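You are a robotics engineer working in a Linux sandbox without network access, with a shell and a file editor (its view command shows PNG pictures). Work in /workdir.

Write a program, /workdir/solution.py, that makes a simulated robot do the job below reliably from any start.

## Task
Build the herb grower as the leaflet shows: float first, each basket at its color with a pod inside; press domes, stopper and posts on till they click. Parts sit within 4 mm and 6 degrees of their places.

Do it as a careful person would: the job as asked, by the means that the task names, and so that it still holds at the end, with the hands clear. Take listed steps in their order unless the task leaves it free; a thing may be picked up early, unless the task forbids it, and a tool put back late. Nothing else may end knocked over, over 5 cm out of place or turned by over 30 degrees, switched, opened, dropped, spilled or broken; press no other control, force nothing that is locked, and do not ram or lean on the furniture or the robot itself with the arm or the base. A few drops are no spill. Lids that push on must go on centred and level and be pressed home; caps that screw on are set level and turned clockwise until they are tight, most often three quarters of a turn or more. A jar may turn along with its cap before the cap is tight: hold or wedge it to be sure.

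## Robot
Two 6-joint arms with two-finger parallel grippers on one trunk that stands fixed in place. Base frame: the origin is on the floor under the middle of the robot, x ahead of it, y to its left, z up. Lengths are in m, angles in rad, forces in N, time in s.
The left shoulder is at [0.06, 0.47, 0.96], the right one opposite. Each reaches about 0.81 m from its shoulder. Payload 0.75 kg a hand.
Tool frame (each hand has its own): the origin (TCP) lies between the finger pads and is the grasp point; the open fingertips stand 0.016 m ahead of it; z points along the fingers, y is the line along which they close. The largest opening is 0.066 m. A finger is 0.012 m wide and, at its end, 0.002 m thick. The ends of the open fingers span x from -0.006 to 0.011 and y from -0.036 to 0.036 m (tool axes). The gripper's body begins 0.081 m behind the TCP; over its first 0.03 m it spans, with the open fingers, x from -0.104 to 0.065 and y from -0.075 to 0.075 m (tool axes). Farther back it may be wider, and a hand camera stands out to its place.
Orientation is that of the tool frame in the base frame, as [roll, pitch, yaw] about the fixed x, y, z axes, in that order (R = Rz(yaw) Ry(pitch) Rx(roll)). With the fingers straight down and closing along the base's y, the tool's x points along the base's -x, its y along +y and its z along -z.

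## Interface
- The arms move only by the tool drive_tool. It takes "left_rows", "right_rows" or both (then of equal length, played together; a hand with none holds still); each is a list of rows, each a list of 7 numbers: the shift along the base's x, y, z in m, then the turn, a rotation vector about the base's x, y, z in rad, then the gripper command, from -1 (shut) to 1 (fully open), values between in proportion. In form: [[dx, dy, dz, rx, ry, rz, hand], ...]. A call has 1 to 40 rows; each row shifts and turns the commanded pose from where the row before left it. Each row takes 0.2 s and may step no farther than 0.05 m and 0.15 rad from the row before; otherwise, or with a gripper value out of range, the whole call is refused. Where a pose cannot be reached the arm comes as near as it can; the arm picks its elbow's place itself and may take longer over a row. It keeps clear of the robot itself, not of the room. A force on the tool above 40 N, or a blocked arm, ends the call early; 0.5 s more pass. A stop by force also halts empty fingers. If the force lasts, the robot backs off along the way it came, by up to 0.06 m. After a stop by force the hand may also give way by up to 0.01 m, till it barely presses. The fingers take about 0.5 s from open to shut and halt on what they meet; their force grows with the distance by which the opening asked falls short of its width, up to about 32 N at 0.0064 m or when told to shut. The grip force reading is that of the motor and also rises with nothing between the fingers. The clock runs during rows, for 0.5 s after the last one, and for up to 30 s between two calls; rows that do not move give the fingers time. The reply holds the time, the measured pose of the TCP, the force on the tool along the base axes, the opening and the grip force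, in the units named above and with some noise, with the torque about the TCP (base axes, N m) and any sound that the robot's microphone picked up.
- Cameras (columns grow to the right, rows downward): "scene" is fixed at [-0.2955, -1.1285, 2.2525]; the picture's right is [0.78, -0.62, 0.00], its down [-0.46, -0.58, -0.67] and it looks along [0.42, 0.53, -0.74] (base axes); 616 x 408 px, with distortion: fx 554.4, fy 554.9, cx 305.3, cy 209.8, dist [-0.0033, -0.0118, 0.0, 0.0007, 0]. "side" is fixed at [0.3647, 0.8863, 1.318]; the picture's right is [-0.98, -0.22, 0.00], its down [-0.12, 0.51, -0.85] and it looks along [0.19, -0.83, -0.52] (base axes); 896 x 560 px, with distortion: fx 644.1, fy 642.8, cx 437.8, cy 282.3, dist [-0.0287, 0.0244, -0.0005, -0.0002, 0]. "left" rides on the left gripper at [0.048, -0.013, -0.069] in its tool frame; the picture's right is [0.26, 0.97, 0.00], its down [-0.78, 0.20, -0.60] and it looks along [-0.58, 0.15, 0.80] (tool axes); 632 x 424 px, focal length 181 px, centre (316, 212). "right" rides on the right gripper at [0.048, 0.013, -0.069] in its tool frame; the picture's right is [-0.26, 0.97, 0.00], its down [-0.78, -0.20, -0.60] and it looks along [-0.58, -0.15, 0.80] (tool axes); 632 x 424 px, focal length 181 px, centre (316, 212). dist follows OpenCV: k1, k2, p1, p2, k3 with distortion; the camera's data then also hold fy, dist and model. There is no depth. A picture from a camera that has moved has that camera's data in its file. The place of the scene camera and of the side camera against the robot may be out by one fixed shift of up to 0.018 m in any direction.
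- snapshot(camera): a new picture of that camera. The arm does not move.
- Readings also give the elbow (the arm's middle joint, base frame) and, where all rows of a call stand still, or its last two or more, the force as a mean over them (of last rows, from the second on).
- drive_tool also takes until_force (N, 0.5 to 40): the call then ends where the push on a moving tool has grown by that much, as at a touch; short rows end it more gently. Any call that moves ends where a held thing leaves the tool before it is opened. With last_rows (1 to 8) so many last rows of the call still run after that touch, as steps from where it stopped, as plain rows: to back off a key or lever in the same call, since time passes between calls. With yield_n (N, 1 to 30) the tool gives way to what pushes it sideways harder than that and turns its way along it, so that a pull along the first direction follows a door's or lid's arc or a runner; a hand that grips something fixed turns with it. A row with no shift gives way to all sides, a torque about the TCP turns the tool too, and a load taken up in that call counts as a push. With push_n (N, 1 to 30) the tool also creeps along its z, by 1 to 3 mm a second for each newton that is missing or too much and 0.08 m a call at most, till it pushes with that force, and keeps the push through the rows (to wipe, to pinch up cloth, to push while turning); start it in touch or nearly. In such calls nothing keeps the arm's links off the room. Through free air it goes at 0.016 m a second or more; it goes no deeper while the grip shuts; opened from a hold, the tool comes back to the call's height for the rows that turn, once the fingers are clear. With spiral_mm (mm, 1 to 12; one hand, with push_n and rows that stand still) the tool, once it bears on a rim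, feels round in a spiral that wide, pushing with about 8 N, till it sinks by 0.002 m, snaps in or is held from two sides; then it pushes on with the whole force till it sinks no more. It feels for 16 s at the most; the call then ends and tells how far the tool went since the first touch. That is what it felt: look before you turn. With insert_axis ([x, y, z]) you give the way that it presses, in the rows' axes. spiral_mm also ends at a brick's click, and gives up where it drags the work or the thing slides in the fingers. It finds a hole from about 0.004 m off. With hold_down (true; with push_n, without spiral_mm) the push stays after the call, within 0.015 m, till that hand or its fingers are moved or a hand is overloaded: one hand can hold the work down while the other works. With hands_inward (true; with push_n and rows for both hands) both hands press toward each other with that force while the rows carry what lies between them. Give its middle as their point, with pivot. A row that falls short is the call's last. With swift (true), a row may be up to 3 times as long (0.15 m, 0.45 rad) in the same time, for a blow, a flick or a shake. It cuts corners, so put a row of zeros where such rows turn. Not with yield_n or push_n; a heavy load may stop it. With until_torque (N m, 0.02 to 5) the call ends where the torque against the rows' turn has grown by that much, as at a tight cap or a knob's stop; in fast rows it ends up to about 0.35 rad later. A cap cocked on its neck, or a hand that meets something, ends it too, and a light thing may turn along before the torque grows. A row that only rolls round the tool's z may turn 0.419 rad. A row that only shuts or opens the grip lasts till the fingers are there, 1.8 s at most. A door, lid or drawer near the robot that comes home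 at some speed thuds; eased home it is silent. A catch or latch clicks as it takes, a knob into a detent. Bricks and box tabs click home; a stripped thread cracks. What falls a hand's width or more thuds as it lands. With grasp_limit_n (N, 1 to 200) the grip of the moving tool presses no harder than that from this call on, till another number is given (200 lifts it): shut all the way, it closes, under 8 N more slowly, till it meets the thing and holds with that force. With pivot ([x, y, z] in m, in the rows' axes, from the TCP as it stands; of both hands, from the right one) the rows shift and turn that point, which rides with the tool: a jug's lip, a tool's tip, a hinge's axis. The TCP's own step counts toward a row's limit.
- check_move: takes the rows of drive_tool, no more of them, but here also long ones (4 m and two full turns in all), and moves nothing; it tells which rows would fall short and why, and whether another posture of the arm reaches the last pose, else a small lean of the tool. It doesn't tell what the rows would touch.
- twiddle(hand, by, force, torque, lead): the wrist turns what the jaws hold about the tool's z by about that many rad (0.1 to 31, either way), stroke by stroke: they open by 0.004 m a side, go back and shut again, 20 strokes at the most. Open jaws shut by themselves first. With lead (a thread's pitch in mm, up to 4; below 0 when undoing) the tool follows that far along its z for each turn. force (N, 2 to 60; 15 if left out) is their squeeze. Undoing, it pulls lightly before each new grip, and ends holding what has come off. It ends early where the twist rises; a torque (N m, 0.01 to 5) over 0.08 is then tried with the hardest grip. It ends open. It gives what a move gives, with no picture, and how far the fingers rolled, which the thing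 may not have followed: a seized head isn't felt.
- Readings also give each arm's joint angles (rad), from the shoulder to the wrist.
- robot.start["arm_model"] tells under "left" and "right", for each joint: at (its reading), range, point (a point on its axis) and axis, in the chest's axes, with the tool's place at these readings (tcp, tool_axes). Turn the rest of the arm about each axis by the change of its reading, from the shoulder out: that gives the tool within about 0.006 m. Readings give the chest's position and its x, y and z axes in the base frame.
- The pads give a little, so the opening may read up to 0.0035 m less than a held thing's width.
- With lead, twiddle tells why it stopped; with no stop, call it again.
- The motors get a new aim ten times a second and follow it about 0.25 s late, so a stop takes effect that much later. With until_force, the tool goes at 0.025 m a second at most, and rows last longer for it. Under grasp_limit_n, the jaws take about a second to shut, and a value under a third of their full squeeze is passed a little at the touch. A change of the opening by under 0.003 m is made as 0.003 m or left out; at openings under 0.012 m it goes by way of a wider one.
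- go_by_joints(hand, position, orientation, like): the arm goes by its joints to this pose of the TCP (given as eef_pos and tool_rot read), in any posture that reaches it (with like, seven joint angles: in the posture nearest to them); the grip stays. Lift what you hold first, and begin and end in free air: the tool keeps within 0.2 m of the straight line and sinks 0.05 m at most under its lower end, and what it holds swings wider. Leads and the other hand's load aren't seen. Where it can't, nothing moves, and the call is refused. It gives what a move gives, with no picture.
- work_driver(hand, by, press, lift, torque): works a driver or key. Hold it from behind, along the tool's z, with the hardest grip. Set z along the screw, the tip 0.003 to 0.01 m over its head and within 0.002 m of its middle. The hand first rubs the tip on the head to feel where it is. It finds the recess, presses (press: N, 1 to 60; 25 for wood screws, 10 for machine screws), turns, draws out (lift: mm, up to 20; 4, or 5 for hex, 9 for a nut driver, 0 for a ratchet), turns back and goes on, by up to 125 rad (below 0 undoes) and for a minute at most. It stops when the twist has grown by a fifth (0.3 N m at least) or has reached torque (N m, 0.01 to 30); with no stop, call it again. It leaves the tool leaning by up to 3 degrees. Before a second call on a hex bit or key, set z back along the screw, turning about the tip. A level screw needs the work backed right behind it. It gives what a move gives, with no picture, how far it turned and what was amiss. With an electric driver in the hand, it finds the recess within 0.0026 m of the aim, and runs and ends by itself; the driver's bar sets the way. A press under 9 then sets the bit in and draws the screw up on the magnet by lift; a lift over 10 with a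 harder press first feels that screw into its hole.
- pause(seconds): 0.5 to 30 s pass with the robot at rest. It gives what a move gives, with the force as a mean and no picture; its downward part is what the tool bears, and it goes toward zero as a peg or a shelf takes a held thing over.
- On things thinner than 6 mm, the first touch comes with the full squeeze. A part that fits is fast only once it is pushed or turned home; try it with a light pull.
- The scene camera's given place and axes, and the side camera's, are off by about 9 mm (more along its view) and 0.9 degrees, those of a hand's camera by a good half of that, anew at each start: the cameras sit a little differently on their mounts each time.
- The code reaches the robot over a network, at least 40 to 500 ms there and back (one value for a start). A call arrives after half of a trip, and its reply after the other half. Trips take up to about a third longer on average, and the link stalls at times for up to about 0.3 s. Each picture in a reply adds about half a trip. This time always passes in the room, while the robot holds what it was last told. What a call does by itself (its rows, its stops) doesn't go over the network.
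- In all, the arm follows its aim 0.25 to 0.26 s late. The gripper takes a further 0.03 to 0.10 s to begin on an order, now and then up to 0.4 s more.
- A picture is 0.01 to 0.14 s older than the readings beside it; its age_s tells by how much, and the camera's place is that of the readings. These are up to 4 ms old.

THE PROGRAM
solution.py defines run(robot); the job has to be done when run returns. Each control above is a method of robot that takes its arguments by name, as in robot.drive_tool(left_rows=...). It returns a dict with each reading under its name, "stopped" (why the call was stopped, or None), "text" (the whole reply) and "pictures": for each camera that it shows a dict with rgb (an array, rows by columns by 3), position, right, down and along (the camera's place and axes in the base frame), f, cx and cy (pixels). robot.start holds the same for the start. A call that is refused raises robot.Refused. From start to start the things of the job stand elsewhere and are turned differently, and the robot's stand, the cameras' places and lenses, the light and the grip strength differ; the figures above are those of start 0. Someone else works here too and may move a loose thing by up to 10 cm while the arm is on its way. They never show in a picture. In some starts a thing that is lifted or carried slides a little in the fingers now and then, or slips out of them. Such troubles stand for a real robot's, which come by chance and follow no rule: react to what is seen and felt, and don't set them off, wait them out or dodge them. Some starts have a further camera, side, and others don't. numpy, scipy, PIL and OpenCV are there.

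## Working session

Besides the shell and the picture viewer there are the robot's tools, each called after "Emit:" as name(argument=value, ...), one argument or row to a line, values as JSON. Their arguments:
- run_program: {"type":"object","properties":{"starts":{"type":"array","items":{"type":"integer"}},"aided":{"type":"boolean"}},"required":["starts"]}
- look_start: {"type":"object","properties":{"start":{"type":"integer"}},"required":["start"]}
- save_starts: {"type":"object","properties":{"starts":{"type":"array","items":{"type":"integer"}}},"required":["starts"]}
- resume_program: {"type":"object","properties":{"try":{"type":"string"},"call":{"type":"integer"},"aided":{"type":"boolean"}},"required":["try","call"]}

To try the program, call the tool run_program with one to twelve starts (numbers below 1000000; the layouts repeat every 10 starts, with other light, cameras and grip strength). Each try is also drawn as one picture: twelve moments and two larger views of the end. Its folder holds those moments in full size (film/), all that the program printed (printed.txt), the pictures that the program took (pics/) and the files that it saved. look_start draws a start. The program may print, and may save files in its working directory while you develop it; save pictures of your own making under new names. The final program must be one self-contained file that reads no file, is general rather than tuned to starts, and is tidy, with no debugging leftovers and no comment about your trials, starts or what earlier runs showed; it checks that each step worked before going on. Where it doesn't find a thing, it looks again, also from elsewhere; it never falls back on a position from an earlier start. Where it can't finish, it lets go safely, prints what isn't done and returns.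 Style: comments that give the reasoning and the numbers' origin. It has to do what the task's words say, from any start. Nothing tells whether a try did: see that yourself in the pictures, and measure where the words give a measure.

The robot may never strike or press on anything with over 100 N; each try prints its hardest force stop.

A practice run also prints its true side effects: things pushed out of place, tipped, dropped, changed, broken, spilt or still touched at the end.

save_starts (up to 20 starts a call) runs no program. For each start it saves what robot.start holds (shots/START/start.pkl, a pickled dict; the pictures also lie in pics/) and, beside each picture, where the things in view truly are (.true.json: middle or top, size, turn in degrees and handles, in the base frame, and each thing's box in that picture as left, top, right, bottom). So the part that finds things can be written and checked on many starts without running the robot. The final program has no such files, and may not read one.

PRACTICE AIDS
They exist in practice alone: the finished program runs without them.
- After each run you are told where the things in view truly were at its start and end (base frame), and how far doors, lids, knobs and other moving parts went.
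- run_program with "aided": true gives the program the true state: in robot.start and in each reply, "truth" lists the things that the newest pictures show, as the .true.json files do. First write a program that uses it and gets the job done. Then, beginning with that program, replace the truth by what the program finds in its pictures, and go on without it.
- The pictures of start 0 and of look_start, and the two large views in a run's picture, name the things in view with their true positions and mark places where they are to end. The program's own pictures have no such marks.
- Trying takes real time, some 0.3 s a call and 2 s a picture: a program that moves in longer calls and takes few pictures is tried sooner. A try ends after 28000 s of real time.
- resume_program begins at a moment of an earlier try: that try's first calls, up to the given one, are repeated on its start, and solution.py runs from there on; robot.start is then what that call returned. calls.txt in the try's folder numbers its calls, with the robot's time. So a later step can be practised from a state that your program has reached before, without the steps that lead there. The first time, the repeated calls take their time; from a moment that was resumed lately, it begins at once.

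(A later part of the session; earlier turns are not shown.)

```bash
cd /workdir && cat src/c_shape.py src/c_parts.py
```

```text
# ---------------------------------------------------------------- shapes (given in mm)

def rounded(length, width, corner, x=0, y=0):
    """Outline of a rectangle with round corners."""
    angle = (np.linspace(0, 90, 7) + 90 * np.arange(4)[:, None]) * DEG
    middles = np.array([[1, 1], [-1, 1], [-1, -1], [1, -1]]) * (np.array([length, width]) / 2 - corner) + [x, y]
    return (middles[:, None] + corner * np.stack([np.cos(angle), np.sin(angle)], -1)).reshape(-1, 2)


def circle(diameter, x=0, y=0):
    return rounded(diameter, diameter, diameter / 2, x, y)


def ring(outer, inner, foot, top):
    """Profile of a tube, from its diameters and heights."""
    return [(inner / 2, foot), (outer / 2, foot), (outer / 2, top), (inner / 2, top)]


def along_outline(outline, count=None):
    """Evenly spaced points on a closed outline, and its direction at each."""
    closed = np.vstack([outline, outline[:1]]).astype(float)
    length = np.r_[0, np.cumsum(norm(np.diff(closed, axis=0)) + 1e-9)]
    count = count or int(length[-1] / np.clip(length[-1] / 36, 2, 8))
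    marks = (np.arange(count) + 0.5) * length[-1] / count
    side = np.searchsorted(length, marks) - 1
    return np.transpose([np.interp(marks, length, c) for c in closed.T]), unit(np.diff(closed, axis=0))[side]


def lines_at(outline, height):
    """An outline as sharp edges: rows of a point (m) and the edge's direction there."""
    points, directions = along_outline(outline)
    return np.c_[points * MM, np.full(len(points), height * MM), directions, np.zeros(len(points))]


class Section:
    """Signed distances (m, below 0 inside) to a plane figure: an outline with holes."""

    def __init__(self, outlines):
        corners = np.vstack(outlines)
        self.cell = 0.25 if np.ptp(corners, axis=0).min() < 60 else 0.5
        self.low = corners.min(0) - 20
        self.size = ((corners.max(0) + 20 - self.low) / self.cell).astype(int)
        inside = np.zeros(self.size[::-1], np.uint8)
        cv2.fillPoly(inside, [np.int32(np.round((o - self.low) / self.cell)) for o in outlines], 1)
        self.table = self.cell * (cv2.distanceTransform(1 - inside, cv2.DIST_L2, 5) + 0.5 * inside
                                  - cv2.distanceTransform(inside, cv2.DIST_L2, 5))

    def __call__(self, u, v):
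        u, v = (u / MM - self.low[0]) / self.cell + 0.5, (v / MM - self.low[1]) / self.cell + 0.5
        i, j = np.clip(u, 0, self.size[0] - 1), np.clip(v, 0, self.size[1] - 1)
        beyond = np.hypot(u - i, v - j)
        return MM * (self.table[j.astype(int), i.astype(int)] + 0.7 * self.cell * beyond)


class Turned:
    """A profile of (radius, height), listed outward and up, turned about an upright axis."""

    def __init__(self, profile, x=0, y=0):
        profile = np.array(profile, float)
        self.axis = np.array([x, y, 0]) * MM
        self.section = Section([np.where(profile[:, :1] == 0, profile - [15, 0], profile)])
        sides = unit(np.roll(profile, -1, 0) - profile)
        sharp = ((sides * np.roll(sides, 1, 0)).sum(1) < 0.85) & (profile[:, 0] > 0)
        self.lines = np.vstack([lines_at(circle(2 * r, x, y), z) for r, z in profile[sharp]])
        points, directions = along_outline(profile, 60)
        self.walls = np.c_[points * MM, directions][(directions[:, 1] > 0.2) & (points[:, 0] > 0)]
        self.box = np.array([[-1, -1, 0], [1, 1, 0]]) * profile[:, 0].max() + [x, y, 0]
        self.box[:, 2] = profile[:, 1].min(), profile[:, 1].max()

    def distance(self, p):
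        return self.section(np.hypot(p[..., 0] - self.axis[0], p[..., 1] - self.axis[1]), p[..., 2])

    def limbs(self, eye):
        """Where sight lines from the eye graze the round wall."""
        r, z, outward, upward = self.walls.T
        x, y, height = eye - self.axis
        cosine = (r + outward / upward * (height - z)) / max(np.hypot(x, y), 1e-6)
        rows = []
        for side in (1, -1):
            angle = np.arctan2(y, x) + side * np.arccos(np.clip(cosine, -1, 1))
            c, s = np.cos(angle), np.sin(angle)
            points = np.c_[r * c, r * s, z] + self.axis
            rows.append(np.c_[points, unit(np.cross(np.c_[upward * c, upward * s, -outward], points - eye))])
        return np.vstack(rows)[np.tile(np.abs(cosine) < 1, 2)]


class Slab:
    """An outline with holes, raised between two heights."""

    def __init__(self, foot, top, *outlines):
        self.foot, self.top, self.section = foot * MM, top * MM, Section(outlines)
        self.lines = np.vstack([lines_at(outline, top) for outline in outlines] + [lines_at(outlines[0], foot)])
        self.box = np.array([[*outlines[0].min(0), foot], [*outlines[0].max(0), top]])

    def distance(self, p):
        flat, high = self.section(p[..., 0], p[..., 1]), np.maximum(p[..., 2] - self.top, self.foot - p[..., 2])
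        return np.hypot(np.maximum(flat, 0), np.maximum(high, 0)) + np.minimum(np.maximum(flat, high), 0)

    def limbs(self, eye):
        return np.zeros((0, 6))


class Grasp:
    """The tool's pose in a thing's frame, the thing's width there, how far the fingers open beforehand,
    and how much the planner shuns it."""

    def __init__(self, T, width, opening, cost=0.0):
        self.pose, self.width, self.opening, self.cost = T, width, opening, cost


def pinch(point, heading, tilt, depth, width, play=11, cost=0.0):
    """A grasp whose fingertips (16 mm ahead of the TCP) go by a depth beyond a point of the thing."""
    R = tool_axes(heading * DEG, tilt * DEG)
    return Grasp(pose((point - R @ [1, 0, 16 - depth]) * MM, R), width * MM, (width + play) * MM, cost)


def round_grasps(low, width, *girths):
    """Grasps at all angles to a round thing's axis. From its top end the corners of the fingertips
    (11 mm apart) come down to the height low; at the edge of the reach they may also stop short.
    From its side or foot they take it at one of the girths, each a height and a diameter."""
    grasps = []
    for tilt, short in [(tilt, 0) for tilt in range(-60, 61, 10)] + [(35, 0), (45, 0), (45, 6), (50, 6), (55, 6)]:
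        across, along = abs(np.sin(tilt * DEG)), np.cos(tilt * DEG)
        height = low + (6 * along + 5.5) * across
        grasps.append(pinch([0, 0, height], 0, tilt, 6 * across - short, width, cost=short / 8))
    return grasps + [pinch([0, 0, height], 0, side * tilt, 5, diameter, cost=0.2)
                     for height, diameter in girths for tilt in range(75, 151, 15) for side in (1, -1)]


class Shape:
    """A part's solids and the lines printed on it. Its origin is the middle of its foot. rests lists
    the ways it may be found: by how many degrees it leans, and how high its support usually is."""

    def __init__(self, *solids, marks=(), hidden=(), clear=False, weight=0.1, rests=((0, 0),), grasps=(), squeeze=200):
        self.solids, self.clear, self.weight = solids + tuple(hidden), clear, weight
        self.grasps, self.squeeze = list(grasps), squeeze
        self.shown, self.rests = solids, [(lean * DEG, height * MM) for lean, height in rests]
        self.round = len(solids) == 1 and isinstance(solids[0], Turned)
        self.lines = np.vstack([solid.lines for solid in solids] + list(marks))
        corners = np.vstack([solid.box for solid in self.solids]) * MM
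        self.box = np.array([corners.min(0), corners.max(0)])
        self.middle, self.height = self.box.mean(0), self.box[1, 2]
        self.radius = norm(self.box[1] - self.middle)
        # Points all over it, some 8 mm apart, to tell what it would touch.
        points = np.vstack([self.lines[:, :3]] + [solid.limbs(np.array([*eye, 0]))[:, :3]
                                                   for solid in solids for eye in ((1, 0), (0, 1))])
        self.skin = points[np.unique(np.round(points / (8 * MM)), axis=0, return_index=True)[1]]

    def distance(self, points):
        return np.min([solid.distance(points) for solid in self.solids], axis=0)

    def edges(self, eye):
        return np.vstack([self.lines] + [solid.limbs(eye) for solid in self.shown])

    def resting(self, spot, lean=0.0, yaw=0.0):
        """Its pose with its middle over a spot of a level surface, leaning toward the yaw."""
        R = turn(2, yaw) @ turn(1, lean)
        lowest = (self.lines[:, :3] @ turn(1, lean)[2]).min() if lean else 0
        return pose(spot - R @ self.middle * [1, 1, 0] - lowest * UP, R)


class Thing:
    def __init__(self, name, shape, paints=(), T=None):
        self.name, self.shape, self.paints, self.pose = name, shape, paints, T
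        self.views = []         # close pictures of it where it is now

    def at(self, T):
        return Thing(self.name, self.shape, self.paints, T)

    @property
    def middle(self):
        return place(self.pose, self.shape.middle)

    def distance(self, points, beyond=0.02):
        """Signed distances of points from the thing; for those farther off, just a bound."""
        local = (points - self.pose[:3, 3]) @ self.pose[:3, :3]
        distance = np.maximum(self.shape.box[0] - local, local - self.shape.box[1]).max(-1)
        near = distance < beyond
        if near.any():
            distance[near] = self.shape.distance(local[near])
        return distance


# The kit and its two trays, as measured in close pictures. Weights are in N. Most feet have a
# 2 mm chamfer, so the lowest edge that shows lies that much above the support.
EAR_X, EAR_TOP, RIM, FLOOR, PLATE = 141, 40, 66, 6, 8
FLANGE, COLLAR, POST_PIN, POST_SHOULDER, PLUG = 43, 46, 18, 158, 8.5
STEM_HOLE, FILL_HOLE = (103, 22), (103, -22)
BASKET_HOLES = [(x, 8) for x in (-100, -48, 4, 56)]
LABELS = [(x, -34) for x, _ in BASKET_HOLES]
RACK_HOLES = [(x, -92) for x in (-114, -38, 38, 114)]
SOCKETS = [(-50, -105), (50, -105)]
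TROUGH = Shape(Slab(2, RIM, rounded(260, 110, 11), rounded(249, 99, 6)),
               Turned(ring(35.5, 30, FLOOR, 40), *STEM_HOLE),
               *[Turned(ring(26, 10, 2, EAR_TOP), x) for x in (-EAR_X, EAR_X)],
               hidden=[Slab(0, FLOOR, rounded(256, 106, 9))])
# The deck is wider than the hand, so a finger goes into each of two neighbouring holes.
DECK = Shape(Slab(2, PLATE, rounded(260, 110, 11), circle(10.5, *STEM_HOLE), circle(23, *FILL_HOLE),
                  *[circle(34, *hole) for hole in BASKET_HOLES]),
             marks=[lines_at(rounded(45.5, 25.5, 0.1, *label), PLATE) for label in LABELS], weight=1.2, rests=[(0, 20)],
             grasps=[pinch([x + 26, y, 4], heading, tilt, 9, 21, 17, ((x + 26) / 80) ** 2)
                     for x, y in BASKET_HOLES[:3] for heading in (-90, 90) for tilt in range(-40, 41, 10)])
LAMP = Shape(Slab(2, 14, rounded(310, 40, 11), circle(9.6, -EAR_X), circle(9.6, EAR_X)), weight=1.2, rests=[(0, 20)],
             grasps=[pinch([x, 0, 7], heading, tilt, 10, 40, 16, (x / 60) ** 2)
                     for x in range(-60, 61, 20) for heading in (0, 180) for tilt in range(-40, 41, 10)])
BASKET = Shape(Turned([(0, 0), (11.1, 0.7), (15.6, FLANGE), (21.4, FLANGE), (21.4, COLLAR), (17.4, COLLAR), (17.4, 58),
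                       (14.2, 58), (13.3, FLANGE), (9, 3), (0, 3)]), rests=[(0, 8), (76, 2), (180, 2)],
               grasps=round_grasps(COLLAR + 1.5, 34.8, (FLANGE + 1.5, 42.8), (12, 26)), squeeze=12)
POD = Shape(Turned([(0, 0), (6.5, 0), (8.4, 2), (12.4, 46.5), (0, 47)]), marks=[lines_at(circle(6), 47.5)],
            rests=[(0, 6), (85, 4), (180, 4)], grasps=round_grasps(35, 24.5, (38, 24.5), (14, 20)), squeeze=6)
DOME = Shape(Turned([(0, 0), (20.1, 0)] + [(20.2 * np.cos(a), 13 + 20.2 * np.sin(a)) for a in np.arange(0, 90, 10) * DEG]
                    + [(0, 33.2)]), marks=[lines_at(circle(35.2), 0)], clear=True, rests=[(0, 6), (180, 4)],
             grasps=round_grasps(3, 40.2), squeeze=12)
FLOAT = Shape(Turned([(0, 0), (11.5, 0), (13.5, 2), (13.5, 20.5), (3.7, 22.5), (3.7, 84), (0, 84)]), rests=[(0, 6), (90, 2)],
              grasps=round_grasps(66, 7.4, (45, 7.4), (11, 27)), squeeze=15)
STOPPER = Shape(Turned([(0, 0), (9.8, 0), (11.7, 2), (11.7, PLUG), (14.7, PLUG), (14.7, 21), (0, 22)]),
                rests=[(0, 4), (90, 2), (180, 4)], grasps=round_grasps(PLUG + 2, 29.4, (14, 29.4)))
POST = Shape(Turned([(0, 0), (4.8, 0), (4.8, POST_PIN), (7.4, POST_PIN), (7.4, POST_SHOULDER), (4.2, POST_SHOULDER),
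                     (4.2, 172.5), (2.5, 174.5), (0, 174.5)]), weight=0.5, rests=[(0, 6), (90, 2)],
             grasps=round_grasps(130, 14.8, (100, 14.8)))
LEAFLET = Shape(Slab(-2, 0, rounded(306, 422, 0.1, 153)))       # it stands at 61 degrees
SMALL_TRAY = Shape(Slab(0, 8, rounded(330, 250, 14)),
                   Slab(50, 54, rounded(310, 52, 0.1, 0, -92), *[circle(34, *hole) for hole in RACK_HOLES]),
                   *[Turned(ring(32, 21, 8, 22), x, -22) for x, _ in RACK_HOLES],
                   hidden=[Slab(8, 50, rounded(6, 52, 0.1, x, -92)) for x in (-152, 152)])
LARGE_TRAY = Shape(Slab(0, 8, rounded(330, 250, 14)), *[Turned(ring(23, 11, 8, 25.5), *socket) for socket in SOCKETS],
                   hidden=[Slab(8, 20, rounded(8, 180, 0.1, x, 20)) for x in (-107, 107)])
```

```bash
cd /workdir && cat src/c_view.py src/d_calib.py src/e_fit.py src/e_find.py
```

```text
# ---------------------------------------------------------------- pictures

# The corners of a finger that outline it for the hand's camera: tool x, y beyond the pad, tool z.
FINGER = np.array([(x, y, 17) for x in (-5.5, 7.5) for y in (-0.7, 3)]
                  + [(-28, -0.7, -40), (29, -0.7, -40), (17, 21, -40), (-28, -0.7, -68), (29, -0.7, -66), (20, 30, -60)]) * MM

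# Colours as measured in pictures, against the camera's white: the logarithms of red/green, of
# blue/green and of the brightness, then how far each varies with the shading.
PAINTS = {"white": (0.0, -0.01, -0.15, 0.035, 0.035, 0.2), "grey": (-0.015, 0.045, -0.72, 0.03, 0.03, 0.3),
          "clear": (-0.09, 0.04, -0.5, 0.03, 0.03, 0.2), "table": (0.155, -0.135, -1.0, 0.045, 0.045, 0.25),
          "peat": (0.28, -0.22, -1.4, 0.05, 0.05, 0.35), "bamboo": (0.14, -0.34, -0.31, 0.05, 0.07, 0.15),
          "cork": (0.27, -0.38, -0.7, 0.06, 0.07, 0.3), "orange": (0.68, -0.65, -1.06, 0.15, 0.15, 0.3),
          "green": (-0.48, -0.62, -1.4, 0.18, 0.25, 0.6), "purple": (0.3, 0.65, -1.25, 0.13, 0.22, 0.6),
          "yellow": (0.22, -0.9, -0.9, 0.11, 0.25, 0.55), "red": (1.0, -0.03, -1.45, 0.33, 0.12, 0.6),
          "blue": (-0.42, 0.45, -1.15, 0.12, 0.12, 0.55), "other": (0.0, 0.0, -1.5, 0.6, 0.6, 1.2)}


def hue_of(rgb):
    shade = np.log(np.asarray(rgb, np.float32) + 8)
    return shade @ np.float32([[1, 0, 1 / 3], [-1, -1, 1 / 3], [0, 1, 1 / 3]])


class View:
    """A hand camera's picture, with the joint readings that it was taken at."""

    def __init__(self, arm, picture, read):
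        self.arm, self.read, self.opening = arm, read, arm.opening
        self.rgb = np.ascontiguousarray(picture["rgb"][..., :3])
        self.f, self.centre = picture["f"], np.array([picture["cx"], picture["cy"]]) - 0.5
        # On a log scale a step counts the same in light and shade. Colour counts double, as the
        # clear domes differ from the tray in little else.
        shade = np.log(self.rgb.astype(np.float32) + 30)
        self.tone = 2 * shade - shade.mean(-1, keepdims=True)
        self.labels = self.labelled = None
        self.update()

    def update(self):
        self.tool = self.arm.fk(self.read + self.arm.errors[:6])
        self.camera = self.arm.camera_at(self.read, self.arm.errors)
        self.eye = self.camera[:3, 3]
        self.clear = np.zeros(self.rgb.shape[:2], np.uint8)
        self.clear[2:-2, 2:-2] = 1
        for side in (1, -1):
            corners = (FINGER + [0, self.opening / 2, 0]) * [1, side, 1]
            pixels = np.clip(self.project(carry(self.tool, corners))[0], -2e4, 2e4)
            cv2.fillConvexPoly(self.clear, cv2.convexHull(np.int32(pixels)), 0)

    def shows(self, paints):
        """Whether each pixel's likeliest paint is one of these."""
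        if self.labelled is not self.arm.white:
            hue = hue_of(cv2.GaussianBlur(self.rgb, (3, 3), 0)) - self.arm.white
            costs = [cv2.transform(np.square(hue - np.float32(p[:3])), 0.5 / np.square([p[3:]])) + np.float32(np.log(p[3:]).sum())
                     for p in PAINTS.values()]
            self.labels, self.labelled = np.argmin(costs, 0).astype(np.uint8), self.arm.white
            self.labels[(self.rgb.min(-1) > 215) & (self.rgb.max(-1) > 250)] = list(PAINTS).index("white")
        return np.isin(list(PAINTS), paints)[self.labels]

    def project(self, points):
        """Pixels and depths of points."""
        local = (points - self.eye) @ self.camera[:3, :3]
        depth = np.maximum(local[..., 2], 1e-6)
        return self.centre + self.f * local[..., :2] / depth[..., None], depth

    def rays(self, pixels):
        flat = (np.asarray(pixels, float) - self.centre) / self.f
        return unit(np.concatenate([flat, np.ones_like(flat[..., :1])], -1) @ self.camera[:3, :3].T)

    def at(self, image, pixels):
        """An image's nearest values at pixels; those outside it take the border's."""
        column = np.clip(pixels[..., 0] + 0.5, 0, image.shape[1] - 1).astype(int)
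        return image[np.clip(pixels[..., 1] + 0.5, 0, image.shape[0] - 1).astype(int), column]

    def unhidden(self, points, things):
        """Which points no thing stands in front of."""
        steps = np.r_[np.arange(1, 30, 2), np.arange(30, 160, 4)] * MM
        toward = self.eye - points
        walk = points[:, None] + np.minimum(steps, norm(toward)[:, None])[..., None] * unit(toward)[:, None]
        seen = np.ones(len(points), bool)
        for thing in things:
            if not thing.shape.clear and len(points):
                # Most things are nowhere near the sight lines.
                off = norm(np.cross(thing.middle - points, unit(toward)))
                near = seen & (off < thing.shape.radius)
                if near.any():
                    seen[near] = thing.distance(walk[near], 0).min(1) > -0.3 * MM
        return seen

    def edges(self, thing, others):
        """The thing's edges that this picture can show: their points, and the normals of the planes
        through them and the eye."""
        rows = thing.shape.edges(place(inverse(thing.pose), self.eye))
        points = carry(thing.pose, rows[:, :3])
        planes = np.cross(rows[:, 3:] @ thing.pose[:3, :3].T, unit(points - self.eye))
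        pixels, depth = self.project(points)
        keep = (self.at(self.clear, pixels) > 0) & (depth > 0.03) & (norm(planes) > 0.2)
        keep[keep] = self.unhidden(points[keep], [thing] + [other for other in others if other is not thing])
        return points[keep], unit(planes[keep])

    def steps_near(self, points, planes, reach):
        """Looks across each edge for a step in the picture, about reach pixels to either side.
        Returns how far off it is (pixels), how sure it is (0 to 1), and pixels per metre there."""
        pixels, depth = self.project(points)
        across = (planes @ self.camera[:3, :3])[:, :2]
        scale, across = self.f / depth / norm(across), unit(across)
        offsets = np.arange(-int(4 * reach + 4), int(4 * reach + 5)) / 2
        line = pixels[:, None] + offsets[:, None] * across[:, None]
        beside = (across[:, ::-1] * [1, -1])[:, None]
        tone = sum(cv2.remap(self.tone, np.float32(line + k * beside), None, cv2.INTER_LINEAR) for k in (-1, 0, 1)) / 3
        step = norm(tone[:, 3:] - tone[:, :-3]) * (self.at(self.clear, line[:, 3:]) & self.at(self.clear, line[:, :-3]))
        before, here, after, offsets = step[:, :-2], step[:, 1:-1], step[:, 2:], offsets[2:-3] + 0.25
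        # Grain makes steps of about 0.03; from 0.1 on a step is surely an edge.
        sure = ((here > before) & (here >= after) & (before > 0) & (after > 0)) * here ** 2 / (here ** 2 + 0.07 ** 2)
        best = (sure * here ** 0.3 * np.exp(-0.5 * (offsets / reach) ** 2)).argmax(1)
        before, here, after, sure = (a[np.arange(len(best)), best] for a in (before, here, after, sure))
        return offsets[best] + 0.25 * (after - before) / np.maximum(2 * here - before - after, 1e-6) * (sure > 0), sure, scale


# ---------------------------------------------------------------- calibration

def features(view):
    """Rays (camera axes) and descriptors of a picture's corners, leaving out the black fingers."""
    grey = cv2.cvtColor(view.rgb, cv2.COLOR_RGB2GRAY)
    fingers = cv2.morphologyEx((grey < 28).astype(np.uint8), cv2.MORPH_OPEN, np.ones((7, 7)))
    sift = cv2.SIFT_create(1500, contrastThreshold=0.015, enable_precise_upscale=True)
    points, looks = sift.detectAndCompute(grey, 1 - cv2.dilate(fingers, np.ones((15, 15))))
    if len(points) < 20:
        return np.zeros((0, 3)), np.zeros((0, 128))
    flat = (np.array([p.pt for p in points]) - view.centre) / view.f
    return np.c_[flat, np.ones(len(flat))], np.sqrt(looks / looks.sum(1, keepdims=True))


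def tracks_of(views):
    """Corners that are seen in several pictures: each sighting's picture, corner number and ray."""
    found = [features(view) for view in views]
    first = np.cumsum([0] + [len(rays) for rays, _ in found])
    links = []
    for i, j in itertools.combinations(range(len(views)), 2):
        (rays_i, looks_i), (rays_j, looks_j) = found[i], found[j]
        if min(len(rays_i), len(rays_j)) == 0 or views[i].camera[:3, 2] @ views[j].camera[:3, 2] < 0.3:
            continue
        alike = looks_i @ looks_j.T
        second, best = np.sqrt(np.maximum(2 - 2 * np.partition(alike, -2, 1)[:, -2:], 0)).T
        match = alike.argmax(1)
        mine = np.flatnonzero((best < 0.75 * second) & (alike.argmax(0)[match] == np.arange(len(match))))
        if len(mine) >= 12:
            _, agree = cv2.findEssentialMat(rays_i[mine, :2], rays_j[match[mine], :2], np.eye(3),
                                            cv2.USAC_MAGSAC, 0.999, 0.8 / views[i].f)
            if agree is not None and agree.sum() >= 12:
                mine = mine[agree.ravel() > 0]
                links.append(np.c_[first[i] + mine, first[j] + match[mine]])
    if not links:
        raise Trouble("the pictures have nothing in common")
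    links = np.vstack(links)
    graph = coo_matrix((np.ones(len(links)), links.T), shape=(first[-1],) * 2)
    corner = connected_components(graph, directed=False)[1]
    picture = np.repeat(np.arange(len(views)), np.diff(first))
    pictures_each = np.bincount(np.unique(np.c_[corner, picture], axis=0)[:, 0])
    keep = ((pictures_each == np.bincount(corner)) & (pictures_each >= 2))[corner]
    return picture[keep], np.unique(corner[keep], return_inverse=True)[1], np.vstack([r for r, _ in found])[keep]


def calibrate(arms, views):
    """Finds each arm's errors from what the pictures have in common
    (a bundle adjustment). Returns the corners' places and their typical misfit in pixels."""
    picture, corner, rays = tracks_of(views)
    count, f = corner.max() + 1, views[0].f
    reads = np.array([view.read for view in views])

    def cameras(x):
        T = np.zeros((len(views), 4, 4))
        for arm, own in zip(arms, x.reshape(-1, 15)):
            mine = np.array([view.arm is arm for view in views])
            T[mine] = arm.camera_at(reads[mine], arm.errors + arm.doubt @ own)
        return T[picture]

    def summed(values):
        total = np.zeros((count,) + values.shape[1:])
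        np.add.at(total, corner, values)
        return total

    def misfit(T, places):
        local = ((places[corner] - T[:, :3, 3])[:, None] @ T[:, :3, :3])[:, 0]
        return f * (local[:, :2] / np.maximum(local[:, 2:], 0.02) - rays[:, :2]), local[:, 2]

    x, weight = np.zeros(15 * len(arms)), np.ones(len(picture))
    for trust in np.geomspace(10, 0.35, 14):        # pixels; beyond it a sighting counts less and less
        T = cameras(x)
        along = unit((T[:, :3, :3] @ rays[..., None])[..., 0])
        across, depth = np.eye(3) - along[:, :, None] * along[:, None, :], np.ones(len(picture))
        for _ in range(2):                          # where the rays meet, near ones counting more
            A = across * ((weight + 1e-6) / np.maximum(depth, 0.05) ** 2)[:, None, None]
            places = np.linalg.solve(summed(A) + 1e-9 * np.eye(3), summed(A @ T[:, :3, 3:]))[..., 0]
            error, depth = misfit(T, places)
        usable = summed(1.0 * ((depth < 0.06) | (depth > 5)))[corner] == 0
        weight = usable / (1 + (norm(error) / trust) ** 2) ** 2
        w = np.sqrt(weight)[:, None, None] / trust
        by_x = w * np.stack([misfit(cameras(x + d), places)[0] - error for d in 1e-4 * np.eye(len(x))], -1) / 1e-4
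        by_place = w * np.stack([misfit(T, places + d)[0] - error for d in 1e-6 * np.eye(3)], -1) / 1e-6
        # The corners' own places are eliminated from the equations (Schur complement).
        J = np.concatenate([by_x, w * error[..., None]], -1)
        mixed = summed(by_place.transpose(0, 2, 1) @ J)
        own = np.linalg.solve(summed(by_place.transpose(0, 2, 1) @ by_place) + 1e-3 * np.eye(3), mixed)
        H = np.einsum("nai,naj->ij", J, J) - np.einsum("nai,naj->ij", mixed, own)
        x = x - np.linalg.solve(H[:-1, :-1] + np.eye(len(x)), H[:-1, -1] + x)
    # A quarter of the formal certainty is kept, since sightings share their errors.
    left = np.linalg.inv(H[:-1, :-1] / 4 + np.eye(len(x)))
    for k, arm in enumerate(arms):
        own = slice(15 * k, 15 * k + 15)
        arm.errors, arm.doubt = arm.errors + arm.doubt @ x[own], arm.doubt @ np.linalg.cholesky(left[own, own])
    for view in views:
        view.update()
    sure = (summed(1.0 * (weight > 0.2)) >= 3) & (summed(1.0 * (weight < 0.02)) == 0)
    return places[sure], np.median(norm(error[usable]))


# ---------------------------------------------------------------- fitting shapes to pictures

def fit(things, views, spreads, others=(), reaches=(4, 3, 2, 1.5, 1, 1), arms=()):
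    """Moves things till their edges lie on the pictures' steps. A thing's spread says how far it may
    be from where it was: a 6 x 6 matrix whose columns are such steps. The calibration of the given
    arms is refined along with them. Returns each thing's share of edges that were found."""
    starts = [thing.pose for thing in things]
    size = 6 * len(things) + 15 * len(arms)
    x = np.zeros(size)                      # in units of the spreads
    errors = [arm.errors for arm in arms]
    for reach in reaches:
        H, g, found = np.eye(size), x.copy(), np.zeros((len(things), 2))
        for view in views:
            by_camera = np.zeros((6, size))
            if view.arm in arms:
                first = 6 * len(things) + 15 * arms.index(view.arm)
                moved = view.arm.camera_at(view.read, view.arm.errors + 1e-3 * view.arm.doubt.T)
                by_camera[:, first:first + 15] = gap(view.camera, moved).T / 1e-3
            for k, thing in enumerate(things):
                points, planes = view.edges(thing, [*things, *others])
                if len(points) < 5:
                    continue
                # A step of reach beyond the first is a pixel, or 1.5 mm where that is more.
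                wide = 1 + (reach - 1) * np.clip(1.5 * MM * view.f / np.median(view.project(points)[1]), 1, 4)
                off, sure, scale = view.steps_near(points, planes, wide)
                J = -np.c_[planes, np.cross(points - view.eye, planes)] @ by_camera
                J[:, 6 * k:6 * k + 6] = np.c_[planes, np.cross(points - starts[k][:3, 3], planes)] @ spreads[k]
                J *= scale[:, None]
                # Edge points share their errors: those less than 4 pixels apart count as one, and
                # a picture as a whole is good to about half a millimetre.
                crowd = np.minimum(1, scale * 2.5 * MM / 4)
                weight = crowd * sure / (1 + (off / (0.6 * wide)) ** 2) / (0.5 ** 2 + (0.4 * MM * scale) ** 2)
                H += J.T @ (weight[:, None] * J)
                g -= J.T @ (weight * off)
                found[k] += (crowd * sure * (np.abs(off) < 0.8 + 0.4 * MM * scale)).sum(), crowd.sum()
        x -= np.linalg.solve(H, g)
        for k, thing in enumerate(things):
            thing.pose = nudged(starts[k], spreads[k] @ x[6 * k:6 * k + 6])
        for arm, before, own in zip(arms, errors, x[6 * len(things):].reshape(-1, 15)):
            arm.errors = before + arm.doubt @ own
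        for view in views if arms else ():
            view.update()
    return found[:, 0] / (found[:, 1] + 5)


# ---------------------------------------------------------------- finding things

CELL = 3 * MM


def white_of(views):
    """What a camera makes of white: the brightest 3 % of its pixels show the trough, lamp or leaflet.
    The cast is taken from those that are not overexposed."""
    def brightest(colours):
        return hue_of(np.median(colours[colours.min(1) >= np.percentile(colours.min(1), 97)], 0))

    colours = np.vstack([view.rgb[view.clear > 0][::7] for view in views])
    return np.append(brightest(colours[colours.max(1) < 245])[:2], brightest(colours)[2])


def votes(views, paints, points):
    """For each point, the share of the pictures that show one of the paints there; near ones count more."""
    agree, total = 0, 0.3
    for view in views:
        pixels, depth = view.project(points)
        weight = view.at(view.clear, pixels) * (depth > 0.03) * 0.3 / np.maximum(norm(points - view.eye), 0.2)
        agree, total = agree + weight * view.at(view.shows(paints), pixels), total + weight
    return agree / total


def grid(low, high, z, cell=CELL):
    x, y = np.meshgrid(np.arange(low[0], high[0], cell), np.arange(low[1], high[1], cell), indexing="ij")
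    return np.stack([x, y, 0 * x + z], -1)


def stencil(thing, z):
    """A level cut through a thing: above 0 within its outline, below 0 in a band around it."""
    half = CELL * np.ceil(thing.shape.radius / CELL + 5)
    solid = thing.distance(grid((-half, -half), (half + CELL / 2,) * 2, z)) < 1 * MM
    inside = np.zeros(solid.shape, np.uint8)
    cv2.drawContours(inside, cv2.findContours(np.uint8(solid), cv2.RETR_EXTERNAL, cv2.CHAIN_APPROX_NONE)[0], -1, 1, -1)
    away = cv2.distanceTransform(1 - inside, cv2.DIST_L2, 5)
    band = (away > 1) & (away < 5.5)
    return np.float32(inside / max(inside.sum(), 1) - band / max(band.sum(), 1))


def guesses(thing, views, table, low, high, places):
    """Poses at which the thing's outline holds much of its paint and little lies around it."""
    shape, ways, scores = thing.shape, [], []
    for lean, support in shape.rests:
        model = thing.at(shape.resting((table + support) * UP, lean))
        if shape.round:
            heights = table + support + np.ptp(carry(model.pose, shape.skin)[:, 2]) * np.array([0.3, 0.6, 0.88])
        else:
            heights = table + support + np.array([1 * MM, shape.solids[0].top - 1 * MM])
        layers = [(np.float32(votes(views, thing.paints, grid(low, high, z))), stencil(model, z)) for z in heights]
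        for yaw in np.arange(0, 360, 4 if not shape.round else 15 if np.sin(lean) > 0.1 else 360):
            score = 0
            for share, cut in layers:
                turned = cv2.warpAffine(cut, cv2.getRotationMatrix2D((len(cut) // 2,) * 2, float(yaw), 1), cut.shape)
                score = score + cv2.filter2D(share, -1, turned, borderType=cv2.BORDER_CONSTANT) / len(layers)
            ways.append(shape.resting((table + support) * UP, lean, yaw * DEG))
            scores.append(score)
    scores, spots, ways, found = np.array(scores), grid(low, high, table), np.array(ways), []
    best = scores.max(0)
    for _ in range(places):
        if best.max() < 0.05:
            break
        near = norm(spots - spots[np.unravel_index(best.argmax(), best.shape)]) < 0.7 * min(shape.radius, 0.045)
        best[near] = 0
        here = scores[:, near]
        way, spot = np.unravel_index(np.argsort(-here, axis=None)[:3000], here.shape)
        poses = shifted(ways[way], spots[near][spot] - table * UP)
        merit = here[way, spot] - shape.round * overhang(thing, poses, views)
        # Paint tells poorly which end is which, so several ways of lying there are kept.
        for _ in range(6 if shape.round else 2):
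            if np.isfinite(merit.max()):
                found.append(poses[merit.argmax()])
                axis = 2 if shape.round else 0
                merit[poses[:, :3, axis] @ found[-1][:3, axis] > np.cos(25 * DEG if shape.round else 1.5)] = -np.inf
    return found


def overhang(thing, poses, views):
    """How far the thing would stick out of its paint at each pose, in mm on average. Only the table's
    paint is surely behind it; any other may be something in front, and counts half."""
    points = carry(poses, thing.shape.skin[::len(thing.shape.skin) // 50 + 1])
    near, total = showing(thing.at(poses[0]), views)[:8], 0
    for view in near:
        pixels, depth = view.project(points)
        away = cv2.distanceTransform(np.uint8(~view.shows(thing.paints)), cv2.DIST_L2, 3)
        off = np.minimum(view.at(away, pixels) * depth / view.f / MM, 5) * view.at(view.clear, pixels)
        total += (off * (0.5 + 0.5 * view.at(view.shows(["table"]), pixels))).mean(1) / len(near)
    return total


def spread(thing, shift, height, lean, yaw):
    """How far a thing may be off (mm and degrees), turning about its middle."""
    S = np.diag([shift * MM, shift * MM, height * MM, lean * DEG, lean * DEG, yaw * DEG])
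    S[:3, 3:] = np.cross(S[3:, 3:].T, thing.pose[:3, 3] - thing.middle).T
    return S


def likeness(thing, views, others):
    """How well the thing's outline and the patch of its paint overlap in the pictures, 0 to 1."""
    radius = thing.shape.radius
    across, depths = np.linspace(-1.15, 1.15, 15) * radius, np.arange(-radius, radius, 3 * MM)
    both, either = 0, 5
    for view in views:
        sight = unit(thing.middle - view.eye)
        u = unit(np.cross(sight, view.camera[:3, 1] + view.camera[:3, 0]))
        points = (thing.middle + across[:, None, None] * u + across[:, None] * np.cross(sight, u)).reshape(-1, 3)
        pixels, depth = view.project(points)
        seen = (view.at(view.clear, pixels) > 0) & (depth > 0.03)
        if seen.any():
            walk = points[seen, None] + depths[:, None] * unit(points[seen] - view.eye)[:, None]
            solid = thing.distance(walk, 0) < 0
            covered, painted = solid.any(1), view.at(view.shows(thing.paints), pixels[seen])
            first = np.where(covered[:, None], walk[np.arange(len(walk)), solid.argmax(1)], points[seen])
            counts = view.unhidden(first, others)
            both, either = both + (covered & painted)[counts].sum(), either + (covered | painted)[counts].sum()
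    return both / either


def showing(thing, views):
    """The pictures that show a good part of the thing, the nearest first."""
    points = carry(thing.pose, thing.shape.skin)
    views = [view for view in views if view.at(view.clear, view.project(points)[0]).mean() > 0.3]
    return sorted(views, key=lambda view: norm(view.eye - thing.middle))


def ranked(thing, poses, views, others):
    """The thing fitted from each of the poses, as (score, edges, paint, thing), the best first."""
    trials = []
    for T in poses:
        trial = thing.at(T)
        lying = trial.shape.round and 0.5 < lean_of(T) < 2.6
        loose = spread(trial, 5, 4, 4, 10) if lying else spread(trial, 6, 6, 3 if trial.shape.round else 0.5, 3)
        near = showing(trial, views)[:12]
        reaches = (4, 3, 2, 1.5, 1) if trial.shape.round else (6, 5, 4, 4, 3, 2, 1.5, 1)
        edges, paint = fit([trial], near, [loose], others, reaches)[0], likeness(trial, near, others)
        skin = carry(trial.pose, trial.shape.skin)
        if not any((other.distance(skin) < -2 * MM).mean() > 0.15
                   or other.shape is trial.shape and norm(other.middle - trial.middle) < 14 * MM for other in others):
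            trials.append((edges * (paint + 0.2), edges, paint, trial))
    return sorted(trials, key=lambda trial: -trial[0])


def leaflet_guesses(views, table):
    """Poses of the leaning card at which it is white just inside its foot and sides, and not just outside."""
    x, y, yaw = (a.ravel() for a in np.meshgrid(np.arange(0.6, 1, 0.012), np.arange(-0.3, 0.45, 0.024), np.arange(-42, 43, 6) * DEG))
    poses = pose(np.c_[x, y, 0 * x + table], turn(2, yaw) @ turn(1, -61 * DEG))
    rim = [[(inward, y, 0) for y in np.linspace(-180, 180, 9)]
           + [(x, side * (211 - inward), 0) for x in (40, 110, 180) for side in (1, -1)] for inward in (12, -12)]
    inside, outside = (votes(views, ["white"], carry(poses, np.array(points) * MM)).mean(1) for points in rim)
    return poses[np.argsort(outside - inside)[:3]]
```

```bash
cd /workdir && cat src/f_room.py src/g_plan.py src/dev_log.py
```

```text
# ---------------------------------------------------------------- moving among things

TABLE = 0.74                # the worktop's nominal height; it is measured again after the survey
HEADINGS = np.arange(-180, 180, 15) * DEG


def hand_spheres(opening, side):
    """The hand as spheres in the tool frame (rows of x, y, z and radius), from its outline in pictures."""
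    rows = []
    for z in (15, 12, 8, 3, -3, -10, -19, -30, -44, -61):
        radius = np.interp(z, (-72, -40, 16), (12, 9.5, 1))
        back, front = np.interp(z, (-40, 16), (-27, -4.5)), np.interp(z, (-40, 16), (28, 6.5))
        rows += [(x, y * (opening / MM / 2 + radius), z, radius)
                 for x in np.linspace(back + radius, front - radius, 3) for y in (1, -1)]
    rows += [(x, y, -85, 14) for x in (-10, 13) for y in range(-63, 64, 21)]            # the fingers' rail
    rows += [(52, -13 * side, -80, 18), (35, -13 * side, -100, 20)]                     # camera
    rows += [(x, y, -115, 24) for x in (-102, -80, -50) for y in (-8, 8)]               # bracket
    rows += [(-15, 0, z, 32) for z in (-120, -150, -180, -205)]                         # motor and wrist
    return np.array(rows) * MM


class Room:
    """What stands on the table, and the ways round it."""

    def __init__(self):
        self.table = TABLE
        self.things = []

    def distance(self, points, without=(), table=True):
        """Distances from points to the nearest thing, good up to 5 cm."""
        flat = points.reshape(-1, 3)
        distance = flat[:, 2] - self.table if table else np.ones(len(flat))
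        for thing in self.things:
            if thing not in without:
                near = norm(flat - thing.middle) < thing.shape.radius + 0.05
                if near.any():
                    distance[near] = np.minimum(distance[near], thing.distance(flat[near], 0.05))
        return distance.reshape(points.shape[:-1])

    def clearance(self, arm, q, opening, without=(), loaded=False, table=True):
        """The least distance of the arm, and if loaded of what it holds, from all else."""
        T, joints, _ = arm.links(q)
        spheres = hand_spheres(opening, arm.side)
        if loaded and arm.held:
            spheres = np.vstack([spheres, np.c_[carry(arm.hold, arm.held.shape.skin), 0 * arm.held.shape.skin[:, 0]]])
        share = np.linspace(0, 1, 6)[:, None]
        forearm = joints[..., 2:3, :] * share + joints[..., 3:4, :] * (1 - share)
        points = np.concatenate([carry(T, spheres[:, :3]), forearm], -2)
        return (self.distance(points, [*without, arm.held], table) - np.r_[spheres[:, 3], [0.035] * 6]).min(-1)

    def way(self, arm, goal, opening):
        """Paths from where the arm is to joint angles: the shortest that keeps 15 mm from everything.
        Where it must, the hand rises, and draws in toward the shoulder to be able to."""
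        def raised(q, height, inward):
            T = arm.fk(q)
            home = unit((arm.shoulder - T[:3, 3]) * [1, 1, 0])
            options = arm.ik(shifted(T, max(0, height - T[2, 3]) * UP + home * (inward + np.arange(0, 0.2, 0.01))[:, None]))
            return options[np.argmax(arm.slack(options) > 0)]

        ends = self.clearance(arm, np.array([arm.q, goal]), opening, loaded=True)
        best, best_score = None, -np.inf
        for inward, height in itertools.product((0, 0.06, 0.14), self.table + np.arange(0, 0.38, 0.04)):
            up, down = raised(arm.q, height, inward), raised(goal, height, inward)
            paths = [arm.line(arm.fk(up)), arm.swing(down, up), arm.line(arm.fk(goal), arm.fk(down))]
            q = np.vstack(paths)
            if arm.slack(q).min() < min(0, arm.slack(arm.q)) - 0.03 or np.abs(np.diff(q, axis=0)).max() > 0.2:
                continue
            # Near its ends a way need not be freer than they are.
            tcp = arm.fk(q)[:, :3, 3]
            wanted = np.minimum(15 * MM, (ends - 1.5 * MM + 0.2 * norm(tcp[:, None] - tcp[[0, -1]])).min(1))
            spare = min(0, (self.clearance(arm, q, opening, loaded=True) - wanted).min())
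            score = 100 * spare - norm(np.diff(tcp, axis=0)).sum()
            if score > best_score:
                best, best_score, best_spare = [path for path in paths if len(path) > 1] or paths[-1:], score, spare
            if spare == 0:
                break
        if best is None or best_spare < -6 * MM:
            raise Trouble(f"there is no free way for the {arm.name} arm")
        return best

    def travel(self, arm, target):
        paths = self.way(arm, arm.ik(target), arm.opening)
        stop = arm.follow(*paths, pace=0.03 if arm.held else 0.045)
        if stop:
            raise Trouble(f"the {arm.name} arm was stopped on its way ({stop})")

    def lookouts(self, arm, point, distance):
        """Tool poses that show a point in the clear top of the picture from about a distance."""
        heading, tilt, far = (a.ravel() for a in np.meshgrid(HEADINGS, np.arange(-15, 50, 15) * DEG, distance * np.array([1, 1.3])))
        R = tool_axes(heading, tilt)
        sight = R @ arm.stated_mount[:3, :3] @ unit(np.array([0, -0.62, 1]))
        T = pose(point - far[:, None] * sight - R @ arm.stated_mount[:3, 3], R)
        keep = arm.slack(arm.ik(T)) > 0.03
        keep[keep] = self.clearance(arm, arm.ik(T[keep]), arm.opening, loaded=True) > 0.025
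        return T[keep], sight[keep], far[keep]

    def look_at(self, arm, point, distance=0.2, earlier=()):
        """A picture of a point, from a side that the earlier pictures did not show."""
        T, sight, far = self.lookouts(arm, point, distance)
        if not len(T):
            raise Trouble(f"the {arm.name} hand cannot look there")
        score = -0.12 * np.abs(arm.ik(T) - arm.q).max(-1) - 3 * far - 0.3 * norm(sight[:, :2])
        if earlier:
            score += np.min([norm(sight - unit(point - view.eye)) + 0.15 * norm(T[:, :3, 0] - view.tool[:3, 0])
                             for view in earlier], axis=0)
        self.travel(arm, T[score.argmax()])
        return arm.look()


# ---------------------------------------------------------------- planning

LIFT = 0.055                # a straight lift that frees any part from its rack, cup or socket
CARRY = 0.8                 # the cost of one more pick and place; a tilt of 40 degrees costs 1
SEAT_COUNTS = 2.5           # a tilt weighs more at the seat, where a millimetre matters


def strain(arm, T):
    """How awkward tool poses are for the arm, the lift from them included; infinite out of reach."""
    near = norm(T[..., :3, 3] - HAND * T[..., :3, 2] - arm.shoulder) < norm(UPPER_ARM) + FOREARM
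    slack = np.zeros(near.shape)
    slack[near] = np.minimum(arm.slack(arm.ik(T[near])), arm.slack(arm.ik(shifted(T[near], LIFT * UP))))
    tilt = np.arccos(np.clip(-T[..., 2, 2], -1, 1))
    return np.where(slack > 0, (tilt / (40 * DEG)) ** 2 + 4 * np.maximum(0.15 - slack, 0), np.inf)


def tool_poses(shape, poses, grasps):
    """The tool's pose for each pose of a thing, each grasp, and each turn that leaves the thing the same."""
    turns = pose(R=turn(2, HEADINGS if shape.round else [0.0]))
    return np.asarray(poses)[:, None, None] @ (turns @ np.array([grasp.pose for grasp in grasps])[:, None])


class Move:
    """A pick or a placing: the arm, its grasp, the tool's pose, and the cost of the whole route."""

    def __init__(self, arm, grasp, tool, cost, last):
        self.arm, self.grasp, self.tool, self.cost, self.last = arm, grasp, tool, cost, last


class Planner:
    """Neither arm reaches everything, and a grasp that suits a lying part does not suit its seat. So a
    part may be set down on the way and taken anew, also by the other arm."""

    def __init__(self, room, arms):
        self.room, self.arms = room, arms

    def on_table(self, points, margin):
        """The table is sure to be under the trays and between them."""
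        trays = [thing for thing in self.room.things if thing.shape in (SMALL_TRAY, LARGE_TRAY)]
        hull = cv2.convexHull(np.float32(np.vstack([carry(tray.pose, tray.shape.skin)[:, :2] for tray in trays])))
        return np.array([cv2.pointPolygonTest(hull, (float(x), float(y)), True) > margin for x, y, _ in points])

    def rests(self, thing):
        """Free, level places for a thing, standing and, unless it stands already, lying."""
        shape, room = thing.shape, self.room
        spots = grid((0.25, -0.6), (0.75, 0.6), room.table, 0.016).reshape(-1, 3)
        spots = spots[self.on_table(spots, 0.005)]
        ways = [] if shape is POST else [(0, 0, 1)]             # a post would topple off its pin
        if lean_of(thing.pose) > 30 * DEG or shape is POST:
            ways += [(lean, yaw, 9) for lean, _ in shape.rests[1:2] if lean < 2 for yaw in HEADINGS[::3]]
        if not shape.round:
            ways = [(0, yaw, 9) for yaw in HEADINGS[::2]]
        poses = []
        for lean, yaw, every in ways:
            skin = carry(shape.resting(0 * UP, lean, yaw), shape.skin[::len(shape.skin) // 40 + 1])
            foot = spots[::every, None] + (skin + 8 * MM * unit(skin * [1, 1, 0])) * [1, 1, 0]
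            on_tray = room.distance(foot + 4 * MM * UP, [thing], table=False) < 0
            level = spots[::every] + 8 * MM * UP * on_tray[:, :1]
            raised = level[:, None] + np.maximum(skin, [-1, -1, 12 * MM])
            free = (on_tray.all(1) | ~on_tray.any(1)) & (room.distance(raised, [thing]).min(1) > 10 * MM)
            poses += [shape.resting(spot, lean, yaw) for spot in level[free]]
        return poses

    def crowding(self, arm, T, opening, thing):
        """How near the open hand comes to other things at tool poses and on its way down to them.
        The fingertips are meant to end close above the support, so they need room only higher up."""
        heights, wanted = np.array([2, 6, 20, LIFT / MM]) * MM, np.array([1, 8, 12, 12]) * MM
        clearance = self.room.clearance(arm, arm.ik(shifted(T[:, None], heights[:, None] * UP)), opening, [thing])
        return np.where(clearance.min(1) > -2.5 * MM, 1.5 * np.maximum(1 - clearance / wanted, 0).max(1), np.inf)

    def next_move(self, thing, goal):
        """The first move of the cheapest route to the goal, or with no goal to any rest: the pick, or
        if the thing is in a hand, the placing."""
        holder = next((arm for arm in self.arms if arm.held is thing), None)
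        grasps = thing.shape.grasps + ([Grasp(inverse(holder.hold), 0, holder.grasp.opening)] if holder else [])
        poses = [thing.pose, thing.pose if goal is None else goal] + self.rests(thing)
        tools = tool_poses(thing.shape, poses, grasps)
        # Costs by place, arm, grasp and turn.
        costs = np.stack([strain(arm, tools) for arm in self.arms], 1) + np.array([grasp.cost for grasp in grasps])[:, None]
        costs[1] *= np.inf if goal is None else SEAT_COUNTS
        costs[np.isnan(costs)] = np.inf
        checked = np.zeros(costs.shape[:3], bool)
        if holder:
            own = self.arms.index(holder), -1
            placing = costs[(slice(None), *own)].copy()
            costs[0], costs[:, :, -1], checked[0] = np.inf, np.inf, True
            costs[(slice(None), *own)], costs[(0, *own)] = placing, 0
        # Telling what the hand would touch is slow, so it is done only along the best route so far.
        while True:
            route, total = cheapest(costs.min(-1) + 0.15 * ~checked, goal is None)
            if not route:
                raise Trouble(f"no arm can take the {thing.name} to its place")
            todo = [step for step in route if not checked[step]]
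            if not todo:
                n, a, k = step = route[1 if holder else 0]
                return Move(self.arms[a], grasps[k], tools[n, k, costs[step].argmin()], total, route[1][0] == 1)
            for n, a, k in todo:
                some = np.isfinite(costs[n, a, k])
                costs[n, a, k, some] += self.crowding(self.arms[a], tools[n, k, some], grasps[k].opening, thing)
                checked[n, a, k] = True

    def improvise(self, thing):
        """A pick for a round thing that no usual grasp gets at, by a random search that narrows down on
        the best. The fingers may stand askew to its axis, since they square it as they close."""
        arm = min(self.arms, key=lambda arm: norm(arm.shoulder - thing.middle))
        outward = np.arctan2(*(thing.middle - arm.shoulder)[1::-1]) / DEG
        # A height on the axis, where that lies in the tool frame, heading, tilt, roll, and the opening.
        low = np.array([5, -4, -6, 9, outward - 60, 0, -100, 20])
        high = np.array([thing.shape.height / MM - 4, 6, 6, 16, outward + 60, 65, 100, 66])
        chance = np.random.default_rng(0)
        x = chance.uniform(low, high, (20000, 8))
        for narrowing in 0.08 * 0.85 ** np.arange(14):
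            x[:, 7] = np.round(x[:, 7] / 3) * 3
            R = tool_axes(x[:, 4] * DEG, x[:, 5] * DEG) @ turn(2, x[:, 6] * DEG)
            T = pose(carry(thing.pose, x[:, :1] * MM * UP) - (R @ x[:, 1:4, None])[..., 0] * MM, R)
            skew, awkward = np.abs(R[:, :, 1] @ thing.pose[:3, 2]), strain(arm, T)
            room = np.full(len(x), -np.inf)
            for opening in np.unique(x[:, 7]):
                some = np.isfinite(awkward) & (skew < 0.45) & (x[:, 7] == opening)
                if some.any():
                    room[some] = np.min([self.room.clearance(arm, arm.ik(shifted(T[some], height * UP)), opening * MM)
                                         for height in (0.5 * MM, 20 * MM)], axis=0) / MM
            best = np.argsort(awkward + 3 * skew + 0.3 * x[:, 3] - np.minimum(room, 5))[:60]
            T, room, opening = T[best[0]], room[best[0]], x[best[0], 7] * MM
            x = np.vstack([x[best], np.repeat(x[best], 25, 0) + chance.normal(size=(1500, 8)) * (high - low) * narrowing])
            x = np.clip(x, low, high)
        say('improvise', thing.name, x[0].round(0), round(room, 1))  #dev
        if room < -2:
            raise Trouble(f"no hand can get at the {thing.name}")
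        return Move(arm, Grasp(inverse(thing.pose) @ T, None, opening), T, 10, False)

    def pick(self, thing, goal):
        try:
            move = self.next_move(thing, goal)
        except Trouble:
            if not thing.shape.round:
                raise
            return self.improvise(thing)
        return move

    def pull(self, trough, seats):
        """How to shift the trough so that the long parts, which stay in one hand, reach their seats
        (the small ones lie between these), or None where it is well placed."""
        shifts = grid((-0.2, -0.2), (0.201, 0.201), 0, 0.02).reshape(-1, 3)
        shifts = shifts[np.argsort(norm(shifts))]
        worst = np.zeros(len(shifts))
        for thing, seat in seats:
            tools = tool_poses(thing.shape, [thing.pose, *shifted(seat.pose, shifts)], thing.shape.grasps[:13 if thing.shape.round else None])
            own = np.array([grasp.cost for grasp in thing.shape.grasps[:tools.shape[1]]])
            costs = [strain(arm, tools).min(-1) + own for arm in self.arms]
            worst = np.maximum(worst, np.min([(c[0] + SEAT_COUNTS * c[1:]).min(-1) for c in costs], axis=0))
        say('pull? worst', worst[0])  #dev
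        if worst[0] < 4:
            return None
        # It is moved no farther than need be, and must have room all along its way.
        others = [trough] + [thing for thing in self.room.things if trough.distance(thing.middle[None] * [1, 1, 0] + trough.middle[2] * UP, 0)[0] < 0.02]
        outline = carry(trough.pose, trough.shape.skin)
        for n in np.argsort(worst + 20 * norm(shifts) + (norm(shifts) > 0.045)):
            if n == 0 or not np.isfinite(worst[n]):
                return None
            way = outline + np.linspace(0.3, 1, 8)[:, None, None] * shifts[n]
            if self.room.distance(way, others, table=False).min() > 0.012 and self.on_table(way[-1, ::5], -0.02).all():
                say('pull', shifts[n], worst[n])  #dev
                return shifts[n]


def cheapest(costs, anywhere):
    """The cheapest route from place 0 to place 1 (or anywhere else) with up to five picks, as the
    (place, arm, grasp) of each pick and placing, and its cost."""
    flat = costs.reshape(len(costs), -1)
    left = np.where((np.arange(len(flat)) == 1) | anywhere, 0, np.inf)
    for _ in range(5):
        left[0] = np.inf
        after = flat + left[:, None]
        before = flat + after.min(0) + CARRY
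        left = np.minimum(left, before.min(1))
    route, n = [], 0
    while np.isfinite(left[0]) and left[n] > 0:
        hold = before[n].argmin()
        route += [(m, *np.unravel_index(hold, costs.shape[1:])) for m in (n, after[:, hold].argmin())]
        n = route[-1][0]
    return route, left[0]


import pickle as _pickle, time as _time
np.set_printoptions(precision=1,suppress=True,linewidth=220)
_D={}
def say(*a):
    if 'out' not in _D: _D['out']=open('out.txt','w')
    print(f"{_D.get('t',0):.0f}",*[round(float(x),2) if isinstance(x,(float,np.floating)) else x for x in a],file=_D['out'],flush=True)
def note(tag,view,things,room):
    if 'notes' not in _D: _D['notes']=open('notes.pkl','wb')
    say(f'  [{_D["pics"]}]',tag)
    _pickle.dump(dict(tag=tag,pic=_D['pics'],t=_D['t'],errors=view.arm.errors,white=view.arm.white,read=view.read,things=[(t.name,t.pose) for t in things],room=[(t.name,t.pose) for t in room.things],table=room.table),_D['notes']); _D['notes'].flush()
class Log:
    def __init__(s,robot):
        s.r=robot; s.start=robot.start; s.Refused=robot.Refused; s.f=open('log.pkl','wb'); s.n=0; s.put('start',{},robot.start); _D['pics']=-1
    def put(s,name,kw,r):
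        r=dict(r); r['pictures']={c:{k:v for k,v in p.items() if k!='rgb'} for c,p in r.get('pictures',{}).items()}; r['wall']=_time.time(); r['cpu']=_time.process_time()
        _pickle.dump((name,kw,r),s.f); s.f.flush(); _D['t']=r.get('time_s',_D.get('t',0))
        if name=='snapshot': _D['pics']+=1
        extra=[l for l in r.get('text','').split('\n') if name not in('start','snapshot') and l and not l.startswith(('time_s','left_','right_','chest'))]
        if extra: say('   !',s.n,' | '.join(extra)[:300])
    def __getattr__(s,name):
        def f(**kw):
            r=getattr(s.r,name)(**kw); s.n+=1; s.put(name,kw,r); return r
        return f
```

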